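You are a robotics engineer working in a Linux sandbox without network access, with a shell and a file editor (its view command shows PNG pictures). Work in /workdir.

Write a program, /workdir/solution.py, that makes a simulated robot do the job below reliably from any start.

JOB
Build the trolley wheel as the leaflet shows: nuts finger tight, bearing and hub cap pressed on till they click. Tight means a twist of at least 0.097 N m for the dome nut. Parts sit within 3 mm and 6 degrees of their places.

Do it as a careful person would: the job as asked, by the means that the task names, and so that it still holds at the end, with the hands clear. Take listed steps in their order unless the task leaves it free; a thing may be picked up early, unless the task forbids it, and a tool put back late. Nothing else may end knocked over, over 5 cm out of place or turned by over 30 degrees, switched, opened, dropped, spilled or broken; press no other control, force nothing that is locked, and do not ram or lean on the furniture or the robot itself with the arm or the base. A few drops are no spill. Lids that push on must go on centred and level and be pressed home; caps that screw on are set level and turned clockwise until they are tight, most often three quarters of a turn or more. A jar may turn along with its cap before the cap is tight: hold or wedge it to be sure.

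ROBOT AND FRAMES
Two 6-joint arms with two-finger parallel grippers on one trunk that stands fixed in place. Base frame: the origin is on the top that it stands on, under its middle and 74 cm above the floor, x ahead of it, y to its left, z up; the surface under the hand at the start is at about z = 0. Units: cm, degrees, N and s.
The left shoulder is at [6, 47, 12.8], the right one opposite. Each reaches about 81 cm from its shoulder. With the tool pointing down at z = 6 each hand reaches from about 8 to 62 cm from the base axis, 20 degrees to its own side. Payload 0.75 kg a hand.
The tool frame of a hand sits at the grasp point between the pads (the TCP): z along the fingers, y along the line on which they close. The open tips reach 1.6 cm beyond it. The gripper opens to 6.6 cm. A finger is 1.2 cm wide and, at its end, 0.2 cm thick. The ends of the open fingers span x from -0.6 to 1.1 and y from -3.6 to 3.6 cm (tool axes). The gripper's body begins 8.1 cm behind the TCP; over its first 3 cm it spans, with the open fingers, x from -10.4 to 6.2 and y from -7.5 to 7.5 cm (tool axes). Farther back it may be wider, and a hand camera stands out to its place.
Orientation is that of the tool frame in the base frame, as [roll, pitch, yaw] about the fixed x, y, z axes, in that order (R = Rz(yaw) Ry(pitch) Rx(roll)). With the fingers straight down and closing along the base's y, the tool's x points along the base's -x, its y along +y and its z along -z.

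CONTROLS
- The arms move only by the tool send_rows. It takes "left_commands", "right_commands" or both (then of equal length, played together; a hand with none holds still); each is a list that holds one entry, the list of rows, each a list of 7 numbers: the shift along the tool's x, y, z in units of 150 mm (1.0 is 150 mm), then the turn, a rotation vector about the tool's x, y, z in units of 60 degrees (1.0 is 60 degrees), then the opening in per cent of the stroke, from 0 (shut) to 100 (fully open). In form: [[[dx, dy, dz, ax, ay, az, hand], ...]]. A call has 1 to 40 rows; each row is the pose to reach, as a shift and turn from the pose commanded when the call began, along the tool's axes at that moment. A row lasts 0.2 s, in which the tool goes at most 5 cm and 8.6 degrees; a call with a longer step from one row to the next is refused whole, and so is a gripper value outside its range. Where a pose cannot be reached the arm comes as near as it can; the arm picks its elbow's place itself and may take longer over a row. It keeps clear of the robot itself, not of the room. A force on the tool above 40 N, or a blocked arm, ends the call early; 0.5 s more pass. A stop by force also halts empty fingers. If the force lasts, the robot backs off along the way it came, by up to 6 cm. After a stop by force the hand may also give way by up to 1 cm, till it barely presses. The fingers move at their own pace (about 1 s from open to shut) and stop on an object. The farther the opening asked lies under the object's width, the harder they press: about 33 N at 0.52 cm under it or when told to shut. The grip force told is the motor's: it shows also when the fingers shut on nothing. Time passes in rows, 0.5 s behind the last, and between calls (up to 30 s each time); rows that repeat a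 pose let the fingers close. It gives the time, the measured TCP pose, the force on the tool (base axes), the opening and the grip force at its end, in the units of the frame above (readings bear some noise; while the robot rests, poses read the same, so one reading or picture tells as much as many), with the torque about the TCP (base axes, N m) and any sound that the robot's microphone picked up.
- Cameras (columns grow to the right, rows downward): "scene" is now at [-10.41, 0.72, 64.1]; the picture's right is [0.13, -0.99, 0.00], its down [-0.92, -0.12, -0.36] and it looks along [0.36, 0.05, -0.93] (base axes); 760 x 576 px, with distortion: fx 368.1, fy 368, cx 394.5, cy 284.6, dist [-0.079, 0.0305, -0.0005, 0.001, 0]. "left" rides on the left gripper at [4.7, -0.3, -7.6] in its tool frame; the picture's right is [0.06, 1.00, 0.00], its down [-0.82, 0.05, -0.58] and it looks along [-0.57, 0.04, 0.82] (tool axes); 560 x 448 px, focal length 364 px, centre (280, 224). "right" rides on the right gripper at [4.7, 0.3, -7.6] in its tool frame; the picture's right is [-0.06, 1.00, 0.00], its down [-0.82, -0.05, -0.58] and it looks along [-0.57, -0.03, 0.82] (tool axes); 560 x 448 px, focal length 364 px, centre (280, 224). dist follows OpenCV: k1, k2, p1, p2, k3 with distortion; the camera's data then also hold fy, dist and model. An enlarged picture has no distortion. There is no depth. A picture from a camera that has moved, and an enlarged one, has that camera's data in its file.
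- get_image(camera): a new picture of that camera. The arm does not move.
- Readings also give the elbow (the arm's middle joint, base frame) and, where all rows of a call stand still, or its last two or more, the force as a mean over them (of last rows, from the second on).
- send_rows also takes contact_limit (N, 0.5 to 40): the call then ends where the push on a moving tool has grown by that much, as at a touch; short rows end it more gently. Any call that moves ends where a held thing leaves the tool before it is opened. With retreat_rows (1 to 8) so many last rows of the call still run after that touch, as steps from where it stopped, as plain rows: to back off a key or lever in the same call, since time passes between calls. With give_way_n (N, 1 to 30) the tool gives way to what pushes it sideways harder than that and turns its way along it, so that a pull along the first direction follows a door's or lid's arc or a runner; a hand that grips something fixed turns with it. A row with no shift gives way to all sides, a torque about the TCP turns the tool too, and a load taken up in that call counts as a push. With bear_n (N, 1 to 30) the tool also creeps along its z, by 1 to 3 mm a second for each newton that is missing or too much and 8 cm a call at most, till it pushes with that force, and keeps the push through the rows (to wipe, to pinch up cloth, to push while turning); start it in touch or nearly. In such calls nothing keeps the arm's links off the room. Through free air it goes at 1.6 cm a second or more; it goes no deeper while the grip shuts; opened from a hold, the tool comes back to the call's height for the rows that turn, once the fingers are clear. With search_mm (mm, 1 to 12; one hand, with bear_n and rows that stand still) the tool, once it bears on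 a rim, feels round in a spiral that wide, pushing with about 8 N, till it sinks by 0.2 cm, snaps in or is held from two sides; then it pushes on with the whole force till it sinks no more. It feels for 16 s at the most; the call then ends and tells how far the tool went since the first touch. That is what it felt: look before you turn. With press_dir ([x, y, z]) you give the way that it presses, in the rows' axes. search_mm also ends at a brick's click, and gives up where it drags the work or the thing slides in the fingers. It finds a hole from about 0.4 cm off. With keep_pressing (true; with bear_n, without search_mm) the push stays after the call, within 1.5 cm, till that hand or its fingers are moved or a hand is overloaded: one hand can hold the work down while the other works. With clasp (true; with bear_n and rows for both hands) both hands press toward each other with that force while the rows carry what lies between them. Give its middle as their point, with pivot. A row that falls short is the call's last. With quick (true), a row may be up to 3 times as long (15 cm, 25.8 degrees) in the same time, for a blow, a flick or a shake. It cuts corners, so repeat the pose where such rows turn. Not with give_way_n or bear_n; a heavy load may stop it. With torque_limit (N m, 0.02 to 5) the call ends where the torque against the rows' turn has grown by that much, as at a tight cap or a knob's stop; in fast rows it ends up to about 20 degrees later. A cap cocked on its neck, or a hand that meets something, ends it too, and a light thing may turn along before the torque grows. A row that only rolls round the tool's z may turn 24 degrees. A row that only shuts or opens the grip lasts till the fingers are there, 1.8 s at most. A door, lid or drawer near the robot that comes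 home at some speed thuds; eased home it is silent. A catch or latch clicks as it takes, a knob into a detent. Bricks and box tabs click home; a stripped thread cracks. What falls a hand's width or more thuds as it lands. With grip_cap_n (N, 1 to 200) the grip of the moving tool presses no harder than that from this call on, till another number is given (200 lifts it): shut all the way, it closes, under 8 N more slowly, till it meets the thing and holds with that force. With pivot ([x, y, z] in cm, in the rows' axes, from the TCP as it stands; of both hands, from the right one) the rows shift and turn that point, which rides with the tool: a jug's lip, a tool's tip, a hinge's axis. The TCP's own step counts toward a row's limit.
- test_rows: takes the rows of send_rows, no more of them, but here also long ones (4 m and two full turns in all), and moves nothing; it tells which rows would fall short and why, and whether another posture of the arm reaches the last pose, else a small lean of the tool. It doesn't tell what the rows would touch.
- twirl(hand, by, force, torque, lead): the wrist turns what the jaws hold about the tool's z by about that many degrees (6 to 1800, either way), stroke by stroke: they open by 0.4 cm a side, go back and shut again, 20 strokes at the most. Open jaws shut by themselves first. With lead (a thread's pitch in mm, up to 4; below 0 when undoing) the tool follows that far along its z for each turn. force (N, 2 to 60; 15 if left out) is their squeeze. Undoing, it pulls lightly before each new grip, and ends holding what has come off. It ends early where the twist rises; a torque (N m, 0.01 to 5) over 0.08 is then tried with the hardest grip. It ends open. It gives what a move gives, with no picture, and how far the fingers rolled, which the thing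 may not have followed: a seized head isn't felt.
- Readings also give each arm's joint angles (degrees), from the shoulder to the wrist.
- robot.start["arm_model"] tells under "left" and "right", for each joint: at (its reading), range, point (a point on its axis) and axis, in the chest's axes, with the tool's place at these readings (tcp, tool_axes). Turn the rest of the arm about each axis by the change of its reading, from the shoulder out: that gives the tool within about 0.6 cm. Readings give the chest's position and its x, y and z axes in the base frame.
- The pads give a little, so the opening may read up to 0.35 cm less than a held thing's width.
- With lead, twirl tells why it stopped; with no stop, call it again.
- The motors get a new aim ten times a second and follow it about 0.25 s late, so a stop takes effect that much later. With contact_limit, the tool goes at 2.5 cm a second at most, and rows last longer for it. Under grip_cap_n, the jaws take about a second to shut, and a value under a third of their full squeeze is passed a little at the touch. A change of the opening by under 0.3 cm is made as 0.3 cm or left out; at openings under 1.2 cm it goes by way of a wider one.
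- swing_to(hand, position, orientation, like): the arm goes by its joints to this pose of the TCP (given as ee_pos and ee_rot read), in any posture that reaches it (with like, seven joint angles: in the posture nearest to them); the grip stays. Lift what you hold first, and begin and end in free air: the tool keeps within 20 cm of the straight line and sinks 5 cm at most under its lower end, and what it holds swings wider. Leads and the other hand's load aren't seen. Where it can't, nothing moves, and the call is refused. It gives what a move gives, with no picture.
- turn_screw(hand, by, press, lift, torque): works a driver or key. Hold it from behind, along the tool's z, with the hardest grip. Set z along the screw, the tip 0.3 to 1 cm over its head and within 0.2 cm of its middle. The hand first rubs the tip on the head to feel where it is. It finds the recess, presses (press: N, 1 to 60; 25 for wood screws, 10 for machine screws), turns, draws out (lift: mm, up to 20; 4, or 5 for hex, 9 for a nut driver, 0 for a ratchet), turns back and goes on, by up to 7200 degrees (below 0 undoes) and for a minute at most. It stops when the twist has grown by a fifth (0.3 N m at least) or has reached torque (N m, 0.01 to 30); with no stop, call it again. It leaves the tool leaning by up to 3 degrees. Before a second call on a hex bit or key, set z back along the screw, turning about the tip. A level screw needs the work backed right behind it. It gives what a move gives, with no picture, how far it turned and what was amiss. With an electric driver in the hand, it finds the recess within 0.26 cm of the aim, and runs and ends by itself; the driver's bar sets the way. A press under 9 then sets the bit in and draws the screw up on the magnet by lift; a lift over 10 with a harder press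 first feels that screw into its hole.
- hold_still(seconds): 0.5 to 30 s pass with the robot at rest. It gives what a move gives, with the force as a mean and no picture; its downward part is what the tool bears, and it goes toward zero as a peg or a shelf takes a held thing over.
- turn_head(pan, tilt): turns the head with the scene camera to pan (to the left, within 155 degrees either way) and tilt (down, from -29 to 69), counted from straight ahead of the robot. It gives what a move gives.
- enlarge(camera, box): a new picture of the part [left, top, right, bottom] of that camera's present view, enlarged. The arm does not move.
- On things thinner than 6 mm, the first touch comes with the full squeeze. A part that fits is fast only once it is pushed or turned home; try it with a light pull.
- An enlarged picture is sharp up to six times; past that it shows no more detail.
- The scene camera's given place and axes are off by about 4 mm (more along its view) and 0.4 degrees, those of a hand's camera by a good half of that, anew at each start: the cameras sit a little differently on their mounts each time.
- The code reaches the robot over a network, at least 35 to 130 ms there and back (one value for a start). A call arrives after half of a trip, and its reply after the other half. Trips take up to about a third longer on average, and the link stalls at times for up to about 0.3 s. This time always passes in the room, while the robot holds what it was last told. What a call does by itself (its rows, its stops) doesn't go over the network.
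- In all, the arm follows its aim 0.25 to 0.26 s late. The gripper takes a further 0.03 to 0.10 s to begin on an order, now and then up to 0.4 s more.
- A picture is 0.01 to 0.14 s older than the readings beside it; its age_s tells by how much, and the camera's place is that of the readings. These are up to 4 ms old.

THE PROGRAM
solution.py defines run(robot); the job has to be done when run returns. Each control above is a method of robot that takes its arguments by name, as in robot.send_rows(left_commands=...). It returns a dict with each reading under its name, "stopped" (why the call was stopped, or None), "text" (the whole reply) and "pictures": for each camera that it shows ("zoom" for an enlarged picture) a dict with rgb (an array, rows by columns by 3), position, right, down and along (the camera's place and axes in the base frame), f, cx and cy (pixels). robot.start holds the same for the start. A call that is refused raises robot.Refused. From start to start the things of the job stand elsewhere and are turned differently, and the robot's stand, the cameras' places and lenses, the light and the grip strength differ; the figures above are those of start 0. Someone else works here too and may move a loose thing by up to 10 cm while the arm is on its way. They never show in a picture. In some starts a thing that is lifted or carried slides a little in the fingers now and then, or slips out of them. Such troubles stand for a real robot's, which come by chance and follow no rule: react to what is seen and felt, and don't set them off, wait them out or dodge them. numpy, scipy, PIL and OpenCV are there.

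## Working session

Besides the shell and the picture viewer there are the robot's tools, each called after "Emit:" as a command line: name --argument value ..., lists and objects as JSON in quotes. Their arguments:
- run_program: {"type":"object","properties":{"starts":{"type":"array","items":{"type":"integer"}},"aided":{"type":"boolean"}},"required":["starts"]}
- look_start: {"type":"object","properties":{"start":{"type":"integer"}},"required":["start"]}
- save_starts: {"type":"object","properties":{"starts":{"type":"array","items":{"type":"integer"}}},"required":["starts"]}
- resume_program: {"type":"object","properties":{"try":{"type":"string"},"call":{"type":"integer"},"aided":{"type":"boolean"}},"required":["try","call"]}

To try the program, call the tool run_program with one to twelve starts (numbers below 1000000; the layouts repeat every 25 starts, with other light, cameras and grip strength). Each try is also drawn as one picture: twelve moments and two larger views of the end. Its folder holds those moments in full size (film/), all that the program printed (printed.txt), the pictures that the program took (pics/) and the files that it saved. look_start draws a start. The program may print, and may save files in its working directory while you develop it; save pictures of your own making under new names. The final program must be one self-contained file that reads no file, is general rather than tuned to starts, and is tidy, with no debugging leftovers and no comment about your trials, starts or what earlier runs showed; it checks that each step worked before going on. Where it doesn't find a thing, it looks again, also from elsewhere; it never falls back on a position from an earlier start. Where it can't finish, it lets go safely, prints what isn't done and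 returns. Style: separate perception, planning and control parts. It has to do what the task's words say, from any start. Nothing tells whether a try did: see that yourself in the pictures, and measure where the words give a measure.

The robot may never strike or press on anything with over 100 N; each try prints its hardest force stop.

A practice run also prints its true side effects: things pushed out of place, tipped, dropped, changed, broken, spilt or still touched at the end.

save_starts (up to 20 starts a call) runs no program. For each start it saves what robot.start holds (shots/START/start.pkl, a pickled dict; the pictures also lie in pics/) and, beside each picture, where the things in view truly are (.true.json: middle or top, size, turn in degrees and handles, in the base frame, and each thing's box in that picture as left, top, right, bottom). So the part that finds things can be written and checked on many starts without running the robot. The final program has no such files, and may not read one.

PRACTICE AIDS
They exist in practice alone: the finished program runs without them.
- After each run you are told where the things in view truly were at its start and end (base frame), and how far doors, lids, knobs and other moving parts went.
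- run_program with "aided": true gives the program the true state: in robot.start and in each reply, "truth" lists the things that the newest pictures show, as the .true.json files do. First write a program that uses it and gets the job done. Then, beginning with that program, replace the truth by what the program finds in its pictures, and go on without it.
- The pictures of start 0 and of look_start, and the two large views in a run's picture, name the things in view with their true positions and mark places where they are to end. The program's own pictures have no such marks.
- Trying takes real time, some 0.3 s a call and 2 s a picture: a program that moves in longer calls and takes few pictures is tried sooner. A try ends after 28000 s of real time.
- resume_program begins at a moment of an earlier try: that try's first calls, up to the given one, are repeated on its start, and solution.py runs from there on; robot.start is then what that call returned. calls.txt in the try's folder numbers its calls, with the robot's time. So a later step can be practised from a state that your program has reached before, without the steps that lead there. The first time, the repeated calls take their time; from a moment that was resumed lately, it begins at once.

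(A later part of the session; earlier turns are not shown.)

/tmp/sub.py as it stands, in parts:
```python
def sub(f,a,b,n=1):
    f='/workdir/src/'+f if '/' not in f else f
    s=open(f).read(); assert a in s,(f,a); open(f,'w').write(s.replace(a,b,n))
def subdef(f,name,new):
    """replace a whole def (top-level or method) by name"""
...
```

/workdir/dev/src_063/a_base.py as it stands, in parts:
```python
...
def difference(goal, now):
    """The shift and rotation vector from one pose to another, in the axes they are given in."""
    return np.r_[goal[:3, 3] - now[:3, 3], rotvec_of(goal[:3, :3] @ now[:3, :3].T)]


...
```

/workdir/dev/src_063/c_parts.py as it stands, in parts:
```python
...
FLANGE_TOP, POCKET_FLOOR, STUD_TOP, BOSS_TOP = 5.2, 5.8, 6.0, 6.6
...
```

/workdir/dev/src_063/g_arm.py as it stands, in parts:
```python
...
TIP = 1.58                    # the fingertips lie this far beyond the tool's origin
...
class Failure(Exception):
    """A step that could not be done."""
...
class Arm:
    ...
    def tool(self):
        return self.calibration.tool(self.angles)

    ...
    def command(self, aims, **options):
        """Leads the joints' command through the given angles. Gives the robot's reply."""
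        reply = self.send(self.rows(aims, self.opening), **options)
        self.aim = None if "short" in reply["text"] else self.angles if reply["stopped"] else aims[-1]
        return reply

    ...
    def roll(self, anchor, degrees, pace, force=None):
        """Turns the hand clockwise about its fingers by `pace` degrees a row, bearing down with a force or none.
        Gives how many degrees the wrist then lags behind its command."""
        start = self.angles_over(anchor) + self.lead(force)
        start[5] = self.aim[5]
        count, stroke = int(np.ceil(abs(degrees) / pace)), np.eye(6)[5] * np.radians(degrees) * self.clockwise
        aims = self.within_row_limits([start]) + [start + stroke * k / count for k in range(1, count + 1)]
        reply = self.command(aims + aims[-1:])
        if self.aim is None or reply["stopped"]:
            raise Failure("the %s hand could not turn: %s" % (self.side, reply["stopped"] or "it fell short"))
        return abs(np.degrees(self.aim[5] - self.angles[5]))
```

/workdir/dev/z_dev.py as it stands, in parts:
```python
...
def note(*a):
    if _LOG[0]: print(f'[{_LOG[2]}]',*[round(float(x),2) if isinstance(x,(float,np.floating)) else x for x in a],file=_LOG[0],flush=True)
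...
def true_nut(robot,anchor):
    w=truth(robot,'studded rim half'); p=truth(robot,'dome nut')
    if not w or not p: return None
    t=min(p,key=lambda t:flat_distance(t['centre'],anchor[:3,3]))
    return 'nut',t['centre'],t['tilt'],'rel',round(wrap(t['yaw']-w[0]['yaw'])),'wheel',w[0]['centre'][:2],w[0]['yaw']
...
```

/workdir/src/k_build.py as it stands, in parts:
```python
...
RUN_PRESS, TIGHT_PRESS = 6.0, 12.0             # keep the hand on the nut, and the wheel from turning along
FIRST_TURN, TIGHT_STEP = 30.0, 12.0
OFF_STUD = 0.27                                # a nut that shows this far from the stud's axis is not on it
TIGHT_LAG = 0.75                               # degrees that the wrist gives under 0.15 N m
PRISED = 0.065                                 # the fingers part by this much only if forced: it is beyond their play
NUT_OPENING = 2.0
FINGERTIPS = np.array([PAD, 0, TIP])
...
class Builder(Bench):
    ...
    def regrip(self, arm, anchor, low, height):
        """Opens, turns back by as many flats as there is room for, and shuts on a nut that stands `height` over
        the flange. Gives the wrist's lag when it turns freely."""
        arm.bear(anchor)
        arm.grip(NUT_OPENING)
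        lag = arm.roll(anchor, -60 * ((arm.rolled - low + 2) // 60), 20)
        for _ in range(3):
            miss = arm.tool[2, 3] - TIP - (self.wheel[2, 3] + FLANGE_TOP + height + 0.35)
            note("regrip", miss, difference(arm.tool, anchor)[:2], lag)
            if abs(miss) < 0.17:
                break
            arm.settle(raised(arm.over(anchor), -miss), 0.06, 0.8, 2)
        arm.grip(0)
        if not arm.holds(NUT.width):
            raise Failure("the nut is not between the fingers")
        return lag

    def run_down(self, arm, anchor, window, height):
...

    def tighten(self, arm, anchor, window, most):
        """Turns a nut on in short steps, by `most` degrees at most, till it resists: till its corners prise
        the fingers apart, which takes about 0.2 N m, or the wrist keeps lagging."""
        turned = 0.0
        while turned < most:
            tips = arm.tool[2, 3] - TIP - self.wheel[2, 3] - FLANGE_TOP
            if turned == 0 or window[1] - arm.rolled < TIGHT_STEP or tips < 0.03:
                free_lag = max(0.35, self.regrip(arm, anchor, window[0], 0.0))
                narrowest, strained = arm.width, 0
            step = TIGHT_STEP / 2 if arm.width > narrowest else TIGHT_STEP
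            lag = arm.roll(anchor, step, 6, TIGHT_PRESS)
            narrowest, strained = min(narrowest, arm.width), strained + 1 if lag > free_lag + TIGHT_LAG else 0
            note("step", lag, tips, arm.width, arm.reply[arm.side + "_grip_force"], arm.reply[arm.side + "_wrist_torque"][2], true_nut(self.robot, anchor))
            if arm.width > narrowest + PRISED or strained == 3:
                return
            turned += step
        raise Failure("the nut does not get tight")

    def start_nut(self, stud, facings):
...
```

```bash
cd /workdir && for f in $(grep -l "has slid" runs/05[5-9]_*/notes.txt runs/06[34]_*/notes.txt); do echo "== $f"; grep -v -E "^\[[0-9]+\] (moved|learn)" $f | grep -B6 "has slid" | grep -E "locate held|nut down|turned back|refine|FAIL" | sed -E "s/['{}]//g; s/ +/ /g; s/, wheel.*//" | cut -c1-110 | awk '/refine/{r=$0} /nut down/{d=$0; sub(/.*\(nut,/,"",d)} /locate held/{h=$0} /turned back/{if(!t){t=$0; sub(/.*\(nut,/,"",t)}} /FAIL/{print h" || "r" || "d" -> "t; d="";t="";r=""}'; done | cut -c1-260
```

```text
== runs/055_start305/notes.txt
[555] locate held dome nut 0.4 10 [-0.32 0.08 -0.28 -0. 0. -0. ] || [554] refine 0.76 90 [ 0.01 -0.01 -0.01 -0.11 -0.01 0.04] ||  -> 
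== runs/056_start314/notes.txt
[505] locate held dome nut 0.52 13 [-0.22 0.03 -0.15 -0. -0. 0. ] || [504] refine 0.81 88 [-0.02 -0. 0.01 0.05 -0.04 0.01] ||  -> 
== runs/057_start329/notes.txt
[605] locate held hub cap 0.99 78 [-0.02 -0.01 -0.52 0.08 1.63 -0. ] ||  ||  -> 
== runs/057_start330/notes.txt
[463] locate held dome nut 0.33 8 [-0.38 0.08 -0.31 0. 0. 0. ] || [462] refine 0.99 69 [ 0.01 -0.01 -0.03 0.15 0.05 -0.13] ||  -> 
== runs/058_start203/notes.txt
[385] locate held dome nut 0.39 11 [ 0.27 0.01 0.23 -0.01 -0. -0. ] || [384] refine 0.79 99 [-0.01 0.01 -0.01 0.06 -0.01 -0.34] ||  [19.4, -4.4, 6.7], 0, rel, 134 ->  [19.4, -4.5, 6.7], 0, rel, 144
[585] locate held dome nut 0.59 16 [ 0.26 -0.01 0.2 0. 0. 0. ] || [584] refine 0.63 57 [ 0.04 0.02 -0.03 0.02 0.03 -0.21] ||  [19.4, -4.5, 6.7], 0, rel, -75 ->  [19.3, -4.5, 6.7], 0, rel, -64
== runs/058_start310/notes.txt
[244] locate held dome nut 0.48 11 [-0.23 0.06 -0.17 -0.01 0. -0. ] || [243] refine 0.65 74 [ 0. -0.02 -0.01 -0.01 -0.07 -0.05] ||  [14.3, -1.6, 6.7], 0, rel, 0 ->  [14.3, -1.6, 6.7], 0, rel, 10
[423] locate held dome nut 0.41 11 [ 0.29 0.01 0.23 -0.01 -0. -0. ] || [422] refine 0.77 88 [ 0.11 -0.09 -0.06 -0.04 0.03 -0.1 ] ||  [15.4, -7.1, 6.7], 0, rel, 90 ->  [15.4, -7.1, 6.7], 0, rel, 93
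[423] locate held dome nut 0.41 11 [ 0.29 0.01 0.23 -0.01 -0. -0. ] ||  ||  ->  [14.1, -1.9, 9.4], 0, rel, -14
[545] locate held dome nut 0.37 10 [0.23 0.02 0.17 0. 0. 0. ] ||  ||  ->  [18.8, -3.9, 15.8], 0, rel, 56
[672] locate held dome nut 0.4 10 [-0.24 0.08 -0.2 -0. 0. -0. ] || [671] refine 0.65 74 [ 0.02 0.01 0.02 -0.04 0.02 -0.26] ||  ->  [14.4, -2.1, 6.9], 1, rel, -50
== runs/058_start326/notes.txt
[371] locate held dome nut 0.7 19 [ 0.21 -0.02 0.17 0. 0. 0. ] || [370] refine 0.73 77 [-0.1 -0. 0.04 -0.02 0.02 -0.3 ] ||  [19.6, 0.0, 6.7], 0, rel, -29 ->  [19.6, -0.1, 6.7], 0, rel, -19
== runs/058_start329/notes.txt
[213] locate held dome nut 0.42 10 [-0.4 -0.05 -0.31 -0.01 0. -0. ] || [212] refine 0.78 90 [ 0.03 0.06 -0.12 0.01 -0. -0.23] ||  ->  [16.8, 2.3, 7.1], 0, rel, -50
[356] locate held dome nut 0.39 11 [ 0.21 0.01 0.15 0.01 0. -0. ] || [355] refine 0.74 92 [ 0.07 0.01 -0.05 -0.07 0.1 0.05] ||  ->  [21.6, 5.4, 7.3], 0, rel, -35
== runs/058_start334/notes.txt
[217] locate held dome nut 0.52 13 [-0.28 0.06 -0.22 0.01 0. -0. ] || [216] refine 0.71 85 [ 0.01 -0.02 -0.04 0. 0.03 -0.07] ||  [20.7, -0.7, 6.7], 0, rel, -90 ->  [20.7, -0.7, 6.7], 0, rel, -80
[394] locate held dome nut 0.69 18 [ 0.19 0. 0.15 -0. 0. 0. ] || [393] refine 0.7 78 [ 0. 0.02 0. 0.15 0.01 -0.08] ||  [22.2, -6.4, 6.7], 0, rel, -90 ->  [22.2, -6.4, 6.7], 0, rel, -80
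== runs/059_start340/notes.txt
[432] locate held dome nut 0.5 12 [-0.3 0.03 -0.26 0.01 0. 0. ] || [431] refine 0.74 83 [ 0. 0.01 0.03 0.05 -0.09 -0.54] ||  [16.8, 2.8, 6.7], 0, rel, -30 ->  [16.8, 2.7, 6.7], 0, rel, -20
== runs/059_start341/notes.txt
[599] locate held spacer tube 0.51 40 [-0.34 -0.01 -0.26 0.02 6.12 -0. ] || [598] refine 0.92 130 [-0.02 -0.04 -0.06 -0.12 0.02 0.04] ||  -> 
== runs/063_start339/notes.txt
[653] locate held spacer tube 0.84 56 [-0.03 -0.02 0.44 -0.07 -0.73 -0. ] ||  ||  -> 
== runs/063_start350/notes.txt
[520] locate held dome nut 0.72 18 [-0.26 0.02 -0.21 0. 0. 0. ] || [519] refine 0.85 80 [ 0.01 -0.02 0.04 0.05 0.14 0.44] ||  [18.4, -9.8, 6.7], 0, rel, -45 ->  [18.4, -9.8, 6.7], 0, rel, -35
[580] locate held dome nut 0.5 12 [-0.29 0.02 -0.24 -0. 0. 0. ] || [579] refine 0.74 73 [ 0. -0.02 0.02 0.08 0.08 0.32] ||  [18.5, -9.8, 6.7], 0, rel, -60 ->  [18.5, -9.8, 6.7], 0, rel, -49
== runs/063_start355/notes.txt
[236] locate held dome nut 0.5 12 [-0.32 0.04 -0.26 0.01 0. 0. ] || [235] refine 0.7 71 [-0.01 0.03 -0.03 -0.03 0.04 -0.16] ||  [17.1, -12.8, 6.7], 0, rel, -75 ->  [17.1, -12.8, 6.7], 0, rel, -65
== runs/063_start357/notes.txt
[289] locate held dome nut 0.71 17 [-0.3 0.05 -0.25 0.01 0. -0. ] || [288] refine 0.84 99 [-0.02 -0.05 0.01 -0.01 0.01 -0.03] ||  [16.0, 3.1, 6.7], 0, rel, 0 ->  [16.0, 3.1, 6.7], 0, rel, 10
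== runs/063_start358/notes.txt
[543] locate held dome nut 0.81 21 [ 0.2 0.01 0.18 0.01 -0. 0. ] || [542] refine 0.78 78 [-0.04 0. -0.01 0.01 -0.1 -0.11] ||  [13.3, -5.7, 7.0], 0, rel, 30 ->  [13.1, -5.8, 6.8], 6, rel, 40
== runs/063_start359/notes.txt
[280] locate held dome nut 0.36 9 [-0.2 0.05 -0.18 -0.01 0. -0. ] || [279] refine 0.79 99 [-0.02 0.02 0.01 0.13 0.01 -0.12] ||  [15.3, -1.8, 6.7], 0, rel, -3 ->  [15.2, -1.9, 6.7], 0, rel, 8
== runs/063_start360/notes.txt
[574] locate held spacer tube 0.56 41 [-0.09 0.01 0.41 0.01 -0.63 0. ] ||  ||  -> 
== runs/064_start176/notes.txt
[192] locate held dome nut 0.52 13 [-0.26 -0.03 -0.21 -0.02 0. 0. ] || [191] refine 0.45 40 [-0.76 -0.22 -0.04 -0.08 0.08 -0.16] ||  [20.6, -0.7, 6.7], 0, rel, -24 ->  [20.5, -0.3, 6.1], 0, rel, -14
[249] locate held dome nut 0.65 17 [ 0.21 -0.02 0.16 -0.01 -0. -0. ] || [248] refine 0.73 79 [ 0.06 -0.01 -0.01 -0.04 0.04 -0.02] ||  [19.8, -1.4, 6.7], 0, rel, 1 ->  [19.9, -1.3, 6.7], 0, rel, 11
[524] locate held dome nut 0.26 6 [-0.36 0.01 -0.28 -0.01 0. -0. ] || [523] refine 0.88 83 [ 0.03 0.04 0. -0.03 0.01 0.01] ||  ->  [20.0, 4.2, 7.3], 0, rel, -5
[567] locate held dome nut 0.48 12 [-0.32 -0.09 -0.26 0.01 0. 0. ] || [566] refine 0.76 77 [ 0.04 0.03 -0.03 -0.04 0.02 0.06] ||  ->  [20.0, 4.3, 7.1], 0, rel, 10
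== runs/064_start318/notes.txt
[576] locate held dome nut 0.68 17 [-0.27 -0.01 -0.22 -0. 0. -0. ] || [575] refine 0.71 65 [-0.01 -0.02 0.02 -0.03 -0.05 -0.09] ||  [21.8, -3.5, 6.7], 0, rel, -45 ->  [21.8, -3.5, 6.7], 0, rel, -35
== runs/064_start360/notes.txt
[322] locate held dome nut 0.57 13 [-0.25 0.06 -0.2 0. 0. 0. ] || [321] refine 0.71 92 [-0.03 -0.06 -0.01 0.04 -0.11 0.65] ||  [14.1, -1.7, 6.7], 0, rel, 0 ->  [14.1, -1.7, 6.7], 0, rel, 10
[560] locate held dome nut 0.36 9 [-0.26 0.08 -0.21 -0. 0. 0. ] || [559] refine 0.7 73 [ 0.04 0.02 0.03 -0.03 -0.02 0.02] ||  [14.8, -7.3, 6.7], 0, rel, 15 ->  [14.8, -7.3, 6.7], 0, rel, 26
```

```bash
cd /workdir && cat src/d_find.py && grep -n "STUDDED\b.*=\|NUT\b.*=\|def held_nut\|def nut_" -A1 src/c_parts.py
```

```text
# ======================================================================================
# Perception: finding parts
# ======================================================================================
TABLE = np.array([(x, y, 0.0) for x in range(-10, 45, 2) for y in range(-54, 55, 2)])
TOLERANCES = (0.25, 0.6)  # a strict and a lenient edge fit are both tried


def correlate(view, seen, template, in_view):
    """How well a template (NaN: any value) matches a view, at each place where a share `in_view` of it is seen."""
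    used = np.isfinite(template).astype(np.float32)
    pattern = np.nan_to_num(template)
    seen = seen.astype(np.float32)
    view = (view - view.mean()) * seen

    def slide(image, kernel):
        return cv2.filter2D(image, -1, kernel, borderType=cv2.BORDER_CONSTANT)

    count = np.maximum(slide(seen, used), 1)
    view_sum, pattern_sum = slide(view, used), slide(seen, pattern)
    view_spread = np.maximum(slide(view * view, used) - view_sum ** 2 / count, 0) + 50 * count
    pattern_spread = np.maximum(slide(seen, pattern * pattern) - pattern_sum ** 2 / count, 0) + 1e-3 * count
    score = (slide(view, pattern) - view_sum * pattern_sum / count) / np.sqrt(view_spread * pattern_spread)
    return score * (count > in_view * used.sum())


def marks_in(picture, mark):
    """(score, point) for the places over the table where a picture shows a mark."""
    area = TABLE[picture.pinpoints(TABLE + mark.height * UP)]
    if not len(area):
        return []
    x, y = np.meshgrid(*(np.arange(area[:, axis].min() - 3, area[:, axis].max() + 3, mark.step) for axis in (0, 1)))
    grid = np.stack([x, y, np.full_like(x, mark.height)], -1)
    view, seen = sample(picture.channel(mark.channel), picture.pixels(grid)), picture.pinpoints(grid)
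    score = np.max([correlate(view, seen, template, mark.in_view) for template in mark.templates], 0)
    peaks = (score > mark.least) & (score == cv2.dilate(score, np.ones(mark.templates[0].shape, np.uint8)))
    return list(zip(score[peaks], grid[peaks]))


def tiles_of(picture):
    """Overlapping boxes of a picture that, enlarged, show the table finely enough for the small parts."""
    area = TABLE[picture.pinpoints(TABLE)]
    if not len(area):
        return []
    pixels, whole = picture.pixels(area), np.array([picture.width, picture.height])
    distance = np.median(np.linalg.norm(area - picture.camera[:3, 3], axis=1))
    size = whole / np.clip(distance / picture.focal[0] / 0.05, 1.5, 6)
    cells = np.unique((pixels - pixels.min(0)) // (0.8 * size), axis=0)
    middles = np.clip(pixels.min(0) + (cells + 0.5) * 0.8 * size, size / 2, whole - size / 2)
    return [[int(value) for value in np.r_[middle - size / 2, middle + size / 2]] for middle in middles]


def spot_parts(look, wanted, posts):
    """Where parts seem to stand in a camera's view, the likeliest first. `look` takes a picture of a box or of
    the whole, `wanted` tells how many of each kind are sought, and what lies on `posts` or on a part of an
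    earlier kind is passed over."""
    whole = look()
    tiles = [] if all(kind.large for kind in wanted) else [look(box) for box in tiles_of(whole)]
    posts, spots = list(posts), {kind: [] for kind in wanted}
    for kind in wanted:
        marks = [mark for picture in ([whole] if kind.large else tiles) for mark in marks_in(picture, kind.mark)]
        if kind in (*FAINT, CAP):  # the leaflet's pictures, which stand beyond, pass for these
            marks = [mark for mark in marks if abs(mark[1][0] - 15) < 22]
        for _, point in sorted(marks, key=lambda mark: -mark[0]):
            ray = along_rays(point, whole.camera[:3, 3], np.arange(0, 7, 0.5)[:, None])
            if len(spots[kind]) < wanted[kind] and clearance(point[None] if kind.large else ray, posts) > 0:
                note("spotted", kind.name, _, point)
                spots[kind].append(np.r_[point[:2], kind.level])
                posts += kind.posts_at(point, 0.5)
    keep(picture=whole, tag="survey")
    return spots


def locate(picture, kind, guess, spread, tilt=0.3):
    """Fits a part that is within `spread` cm and `tilt` degrees of the pose `guess`. Gives None if it is not there."""
    starts = [(guess, spread if kind.large else 0.4)]
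    if not kind.large:
        starts += [(standing(point * [1, 1, 0] + kind.level * UP), 0.4) for _, point in marks_in(picture, kind.mark)
                   if flat_distance(point, guess[:3, 3]) < spread]
    sizes = (1,) if kind in FAINT else (0.94, 1, 1.06)  # faint edges do not tell the distance
    yaws, fits = np.arange(0, max(kind.symmetry, 1), 6), []
    for start, reach in starts:
        place = inverse(picture.camera) @ start
        leeway = (0.5, 0.5, 0.25 if kind in FAINT else 0.12 * place[2, 3], tilt, tilt, 6 if kind.symmetry else 0.01)
        for rough in sweep_edges(picture, place, kind.edges, (reach, reach), kind.grain, yaws, sizes)[:3]:
            fits += [fit_edges(picture, rough, kind.edges, leeway, 2.5 * kind.grain, each) for each in TOLERANCES]
    fit = max(fits, key=lambda fit: fit.count)
    note("locate", kind.name, fit.share, fit.count, fit.pose[:3, 3], yaw_of(fit.pose), tilt_of(fit.pose))
    keep(picture=picture, tag=kind.name, kind=kind.edges.__name__, guess=guess, place=fit.place, spread=spread, tilt=tilt)
    return fit if fit.share > kind.good and fit.count > 15 else None


def refine(picture, kind, guess):
    """Fits a large part that is within a few millimetres of the pose `guess`. Gives None if it is not there."""
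    place = inverse(picture.camera) @ guess
    starts = [place] + sweep_edges(picture, place, kind.edges, (0.6, 0.6), kind.grain / 2)
    fit = max((fit_edges(picture, start, kind.edges, (0.3, 0.3, 0.1, 0.3, 0.3, 0.7), 0.3, tolerance)
               for start in starts for tolerance in TOLERANCES), key=lambda fit: fit.count)
    note("refine", fit.share, fit.count, difference(fit.pose, guess) * [1, 1, 1, 57, 57, 57])
    keep(picture=picture, tag="closely", kind=kind.edges.__name__, guess=guess, place=fit.place)
    return fit if fit.share > 0.35 and fit.count > 20 else None


def locate_held(picture, kind, guess):
    """Fits a small part that the fingers hold along its y, so that it can only have slid or tipped in its x-z plane."""
    edges, tips, leeway, good = kind.edges, (0, -8, 8), (0.2, 0.03, 0.2, 0.2, 6.0, 0.1), 0.35
    if kind is NUT:
        edges, tips, leeway, good = nut_top_edges, (0,), (0.2, 0.02, 0.05, 0.2, 0.2, 0.1), 0.175
    fits = []
    for tip in tips:
        place = inverse(picture.camera) @ guess @ pose(rotation=turn_y(tip))
        rough, = sweep_edges(picture, place, edges, (0.06, 0.6), kind.grain / 2)
        fits += [fit_edges(picture, rough, edges, leeway, 2.5 * kind.grain, tolerance) for tolerance in TOLERANCES]
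    fit = max(fits, key=lambda fit: fit.count)
    note("locate held", kind.name, fit.share, fit.count, difference(inverse(guess) @ fit.pose, np.eye(4)) * [1, 1, 1, 57, 57, 57])
    keep(picture=picture, tag="held " + kind.name, kind=edges.__name__, guess=guess, place=fit.place)
    return fit if fit.share > good else None


def locate_askew(picture, kind, point, spread):
    """The pose of a part that lies within `spread` of a point and may lean any way; None if it is not there."""
    yaws, leeway, fits = np.arange(0, max(kind.symmetry, 1), 10), (0.5, 0.5, 1, 8, 8, 6 if kind.symmetry else 0.01), []
    for lean in np.radians([np.zeros(3), *20 * spokes(8), *42 * spokes(14)]):
        place = inverse(picture.camera) @ pose(point, turn(lean))
        for reach, grain in ((spread, 2 * kind.grain), (6 * kind.grain, kind.grain)):
            place = sweep_edges(picture, place, kind.edges, (reach, reach), grain, yaws, (0.93, 1, 1.07))[0]
            fits.append(fit_edges(picture, place, kind.edges, leeway, 2.5 * grain, max(TOLERANCES)))
            place = fits[-1].place
    fit = max(fits, key=lambda fit: fit.count * (1 - tilt_of(fit.pose) / 250))  # a ring looks alike at two leans
    note("askew", kind.name, fit.share, fit.count, apply(fit.pose, kind.height / 2 * UP), tilt_of(fit.pose))
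    keep(picture=picture, tag="askew " + kind.name, kind=kind.edges.__name__, point=point, place=fit.place, spread=spread, truth=_B[0].robot.truth)
    return fit.pose if fit.share > kind.good + 0.13 and fit.count > 30 else None


def locate_over_seat(picture, kind, seat, most):
    """The pose of a small part that stands up to `most` over its seat; None if it is not on the seat's axis.
    The bearing and the cap may be cocked."""
    edges, top = TOPS[kind]
    eye, cocked = picture.camera[:3, 3], kind in (BEARING, CAP)
    leeway = (0.3, 0.3, 0.5, *[8 if cocked else 0.3] * 2, 6 if kind.symmetry else 0.01)
    starts = [pose(height * UP) for height in np.arange(0.1, most, 0.5)]
    starts += [pose(0.5 * UP, turn(lean)) for lean in np.radians(20) * spokes(8) if cocked]
    fits = []
    for start in starts:
        place = inverse(picture.camera) @ seat @ start
        rough = sweep_edges(picture, place, edges, (0.15 + 0.15 * most, 0.15 + 0.35 * most), kind.grain,
                            np.arange(0, kind.symmetry + 1, 6))
        fits += [fit_edges(picture, each, edges, leeway, 2.5 * kind.grain) for each in rough[:3]]
    fit = max(fits, key=lambda fit: fit.count)
    heights = np.arange(-0.6, most + 0.6, 0.02)
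    ray = along_rays(apply(fit.pose, top * UP), eye, seat[2, 3] + top + heights[:, None])
    aside = np.linalg.norm(ray[:, :2] - seat[:2, 3], axis=1)
    note("height", kind.name, fit.share, fit.count, heights[aside.argmin()], aside.min(), tilt_of(fit.pose))
    keep(picture=picture, tag="seated " + kind.name, kind=edges.__name__, guess=seat, place=fit.place)
    if fit.share < 0.38 or aside.min() > 0.2 + 0.01 * tilt_of(fit.pose):
        return None
    return pose(seat[:3, 3] + heights[aside.argmin()] * UP, fit.pose[:3, :3])


74:def nut_edges(eye):
75-    corners = [NUT_FLATS / np.sqrt(3) * direction(60 * k) for k in range(7)]
--
91:def nut_top_edges(eye):
92-    """The corners and the dome of a nut whose flats are covered or mirror what is round them."""
--
190:STUDDED = Kind("studded half", studded_edges, Mark("red", 2.6, 0.75, RIM_RINGS),
191-               [(5.8, 2.6), (4.3, 6.0)], 0.15, 90, width=4.9, tips=1.9)
--
194:OUTER = Kind("outer half", outer_edges, STUDDED.mark, [(5.8, 2.6), (1.7, 4.0)], 0.15, 90, width=3.4, tips=2.9)
195:NUT = Kind("dome nut", nut_edges, Mark("R", 1.35, 0.6, [(1.6, 0), (0.9, None), (0.45, 1)], in_view=0.95),
196-           [(0.75, NUT_HEIGHT)], 0.04, 60, width=NUT_FLATS, tips=0.27, good=0.3)
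--
203:LYING_NUT = Kind("lying dome nut", lying_nut_edges, NUT.mark,
204-                 [(1.0, NUT_FLATS)], 0.05, 360, width=1.5, tips=0.2, good=0.45, fallen=NUT)
```

```bash
cd /workdir && cat > /tmp/e.py <<'E'
import sys; sys.path.insert(0,'dev')
from sub import sub, subdef
subdef('src/k_build.py','tighten','''    def tighten(self, arm, anchor, window, most):
        """Turns a nut on in short steps, by `most` degrees at most, till the twist has grown and its corners
        start to prise the fingers apart. One of these signs alone has to be lasting or beyond doubt."""
        turned, strained, twists = 0.0, 0, [IDLE_TWIST] * 3
        while turned < most:
            tips = arm.tool[2, 3] - TIP - self.wheel[2, 3] - FLANGE_TOP
            if turned == 0 or window[1] - arm.rolled < TIGHT_STEP or tips < 0.03 and not strained:
                self.regrip(arm, anchor, window[0], 0.0)
                narrowest = arm.width
            step = TIGHT_STEP / 2 if strained or arm.width > narrowest + 0.015 else TIGHT_STEP
            twists.append(arm.roll(anchor, step, 6, TIGHT_PRESS))
            turned, narrowest = turned + step, min(narrowest, arm.width)
            strained = strained + 1 if twists[-1] > np.median(twists) + TIGHT_TWIST else 0
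            note("step", np.median(twists), tips, arm.width, arm.reply[arm.side + "_grip_force"], twists[-1], true_nut(self.robot, anchor))
            if strained == 3 or arm.width > narrowest + (0.015 if strained else FINGERS_PLAY):
                return
        raise Failure("the nut does not get tight")
''')
sub('src/k_build.py','''TIGHT_LAG = 0.75                               # degrees that the wrist gives under 0.15 N m
PRISED = 0.065                                 # the fingers part by this much only if forced: it is beyond their play
''','''IDLE_TWIST, TIGHT_TWIST = 0.05, 0.135          # N m: the wrist's own friction, and what a tight nut adds to it
FINGERS_PLAY = 0.065                           # their opening may change by this much on the same thing
''')
sub('src/k_build.py','''        """Opens, turns back by as many flats as there is room for, and shuts on a nut that stands `height` over
        the flange. Gives the wrist's lag when it turns freely."""''','''        """Opens, turns back by as many flats as there is room for, and shuts on a nut that stands `height` over
        the flange."""''')
sub('src/k_build.py','''        lag = arm.roll(anchor, -60''','''        arm.roll(anchor, -60''')
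sub('src/k_build.py','''difference(arm.tool, anchor)[:2], lag)''','''difference(arm.tool, anchor)[:2])''')
sub('src/k_build.py','''            raise Failure("the nut is not between the fingers")
        return lag
''','''            raise Failure("the nut is not between the fingers")
''')
sub('src/g_arm.py','''        Gives how many degrees the wrist then lags behind its command."""''','''        Gives the twist against it at the end."""''')
sub('src/g_arm.py','''        return abs(np.degrees(self.aim[5] - self.angles[5]))''','''        return reply[self.side + "_wrist_torque"][2]''')
E
python3 /tmp/e.py
grep -h "grabbed studded" runs/0[3-6]*/notes.txt | awk '{print $NF}' | sort -n | tr '\n' ' '; echo; for k in "outer half" tyre "dome nut" "spacer tube" bearing "hub cap"; do echo -n "$k: "; grep -h "grabbed $k" runs/0[5-6]*/notes.txt | awk '{print $NF}' | sort -n | uniq -c | awk '{printf "%s×%s ",$2,$1}'; echo; done; sed -n 186,228p src/c_parts.py
```

```text
0.0 5.14 5.14 5.15 5.15 5.15 5.15 5.15 5.15 5.15 5.15 5.15 5.15 5.15 5.15 5.15 5.15 5.15 5.15 5.15 5.15 5.16 5.16 5.16 5.16 5.16 5.16 5.16 5.16 5.16 5.16 5.16 5.16 5.16 5.16 5.16 5.16 5.16 5.16 5.16 5.17 5.17 5.17 5.17 5.17 5.17 5.17 5.17 5.17 5.17 5.17 5.17 5.17 5.17 5.17 5.17 5.17 5.17 5.17 5.17 5.17 5.17 5.17 5.17 5.18 5.18 5.18 5.18 5.18 5.18 5.18 5.18 5.19 5.19 5.22 
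outer half: 0.0×4 3.33×1 3.34×7 3.35×44 3.36×44 3.37×18 3.38×13 
tyre: 5.08×2 5.09×9 5.1×22 5.11×32 5.12×16 5.13×10 5.14×6 5.15×14 5.16×1 5.17×12 5.18×5 5.2×3 5.22×1 5.24×1 
dome nut: 0.0×1 1.18×1 1.2×42 1.21×93 1.22×233 1.23×25 1.24×2 1.32×1 1.34×1 1.35×3 
spacer tube: 1.24×1 1.25×1 1.26×11 1.27×13 1.28×17 1.29×26 1.3×12 
bearing: 2.45×2 2.46×27 2.47×23 2.48×48 2.49×18 2.5×2 2.51×2 
hub cap: 3.88×2 3.89×14 3.9×16 3.91×26 3.92×24 3.93×3 3.94×3 
    def posts_at(self, position, margin):
        return [(position[0], position[1], radius + margin, -5.0, self.level + top + 0.2) for radius, top in self.posts]


STUDDED = Kind("studded half", studded_edges, Mark("red", 2.6, 0.75, RIM_RINGS),
               [(5.8, 2.6), (4.3, 6.0)], 0.15, 90, width=4.9, tips=1.9)
TYRE = Kind("tyre", tyre_edges, Mark("blue", 4.0, 0.7, TYRE_RINGS + [(2.5, 1)]),
            [(10.0, 4.0), (9.0, 5.0)], 0.25, width=5.15, tips=2.3, good=0.35)
OUTER = Kind("outer half", outer_edges, STUDDED.mark, [(5.8, 2.6), (1.7, 4.0)], 0.15, 90, width=3.4, tips=2.9)
NUT = Kind("dome nut", nut_edges, Mark("R", 1.35, 0.6, [(1.6, 0), (0.9, None), (0.45, 1)], in_view=0.95),
           [(0.75, NUT_HEIGHT)], 0.04, 60, width=NUT_FLATS, tips=0.27, good=0.3)
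TUBE = Kind("spacer tube", tube_edges, Mark("R", 5.8, 0.6, [(1.0, 0.35), (0.7, 1), (0.52, 0)]),
            [(0.7, TUBE_LENGTH), (3.5, 0.0)], 0.04, width=TUBE_WIDTH, tips=3.6, level=1.0)
BEARING = Kind("bearing", bearing_edges, Mark("R", 0.8, 0.6, [(1.7, 0.2), (1.3, 1), (1.1, 0), (0.75, 1), (0.51, 0)]),
               [(1.3, BEARING_HEIGHT)], 0.04, width=BEARING_WIDTH, tips=0.35)
CAP = Kind("hub cap", cap_edges, Mark("yellow", 1.4, 0.72, [(3.2, 0), (2.3, None), (1.8, 1), (0.7, None), (0.45, 0)]),
           [(2.0, CAP_HEIGHT)], 0.08, width=CAP_WIDTH, tips=0.45)
LYING_NUT = Kind("lying dome nut", lying_nut_edges, NUT.mark,
                 [(1.0, NUT_FLATS)], 0.05, 360, width=1.5, tips=0.2, good=0.45, fallen=NUT)
LYING_TUBE = Kind("lying spacer tube", lying_tube_edges,
                  Mark("steel", 1.1, 0.72, [(1.4, 0), (0.9, None), (0.5, 1)], length=3.8),
                  [(2.5, TUBE_WIDTH)], 0.08, 180, width=TUBE_WIDTH, tips=0.2, fallen=TUBE)
TYRED = Kind("wheel", tyred_edges, Mark("red", 3.5, 0.7, [(9.0, 0), (6.5, None), (2.6, 1)]),
             TYRE.posts + [(4.3, 6.0)], 0.15, 90)
JOINED = Kind("wheel", joined_edges, Mark("red", FLANGE_TOP, 0.7, RIM_RINGS[:4]), TYRE.posts + [(4.7, 8.0)], 0.15, 90)

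# Bare steel mirrors the table, so these kinds have faint edges and plain marks.
FAINT = (NUT, LYING_NUT, LYING_TUBE)
# The kinds that can be picked up while they lean.
DISCS = (TYRE, OUTER, BEARING, CAP)
# The kinds that a loose part may turn out to be, in the order in which to try them.
SHAPES = {NUT: (LYING_NUT, NUT), TUBE: (TUBE, LYING_TUBE)}
# Kinds that pass for another, unless they fit clearly better than it.
LOOKALIKES = {STUDDED: (OUTER, 0.0), LYING_NUT: (NUT, 0.08)}
# The height of the underside of each part on the hub.
SEATS = {TUBE: 0.9, BEARING: POCKET_FLOOR, CAP: 5.5}
# What stands up from the wheel: (place, radius, top) of the boss and of the studs with their nuts.
WHEEL_POSTS = [(np.zeros(3), 1.7, BOSS_TOP), *((place, 0.8, FLANGE_TOP + NUT_HEIGHT) for place in STUD_PLACES)]
# What shows of a small part on the wheel, and the height of the point in it that keeps to the seat's axis.
TOPS = {NUT: (nut_top_edges, 1.0), TUBE: (tube_top_edges, TUBE_LENGTH), BEARING: (bearing_edges, 0.5),
        CAP: (cap_edges, 0.0)}
```

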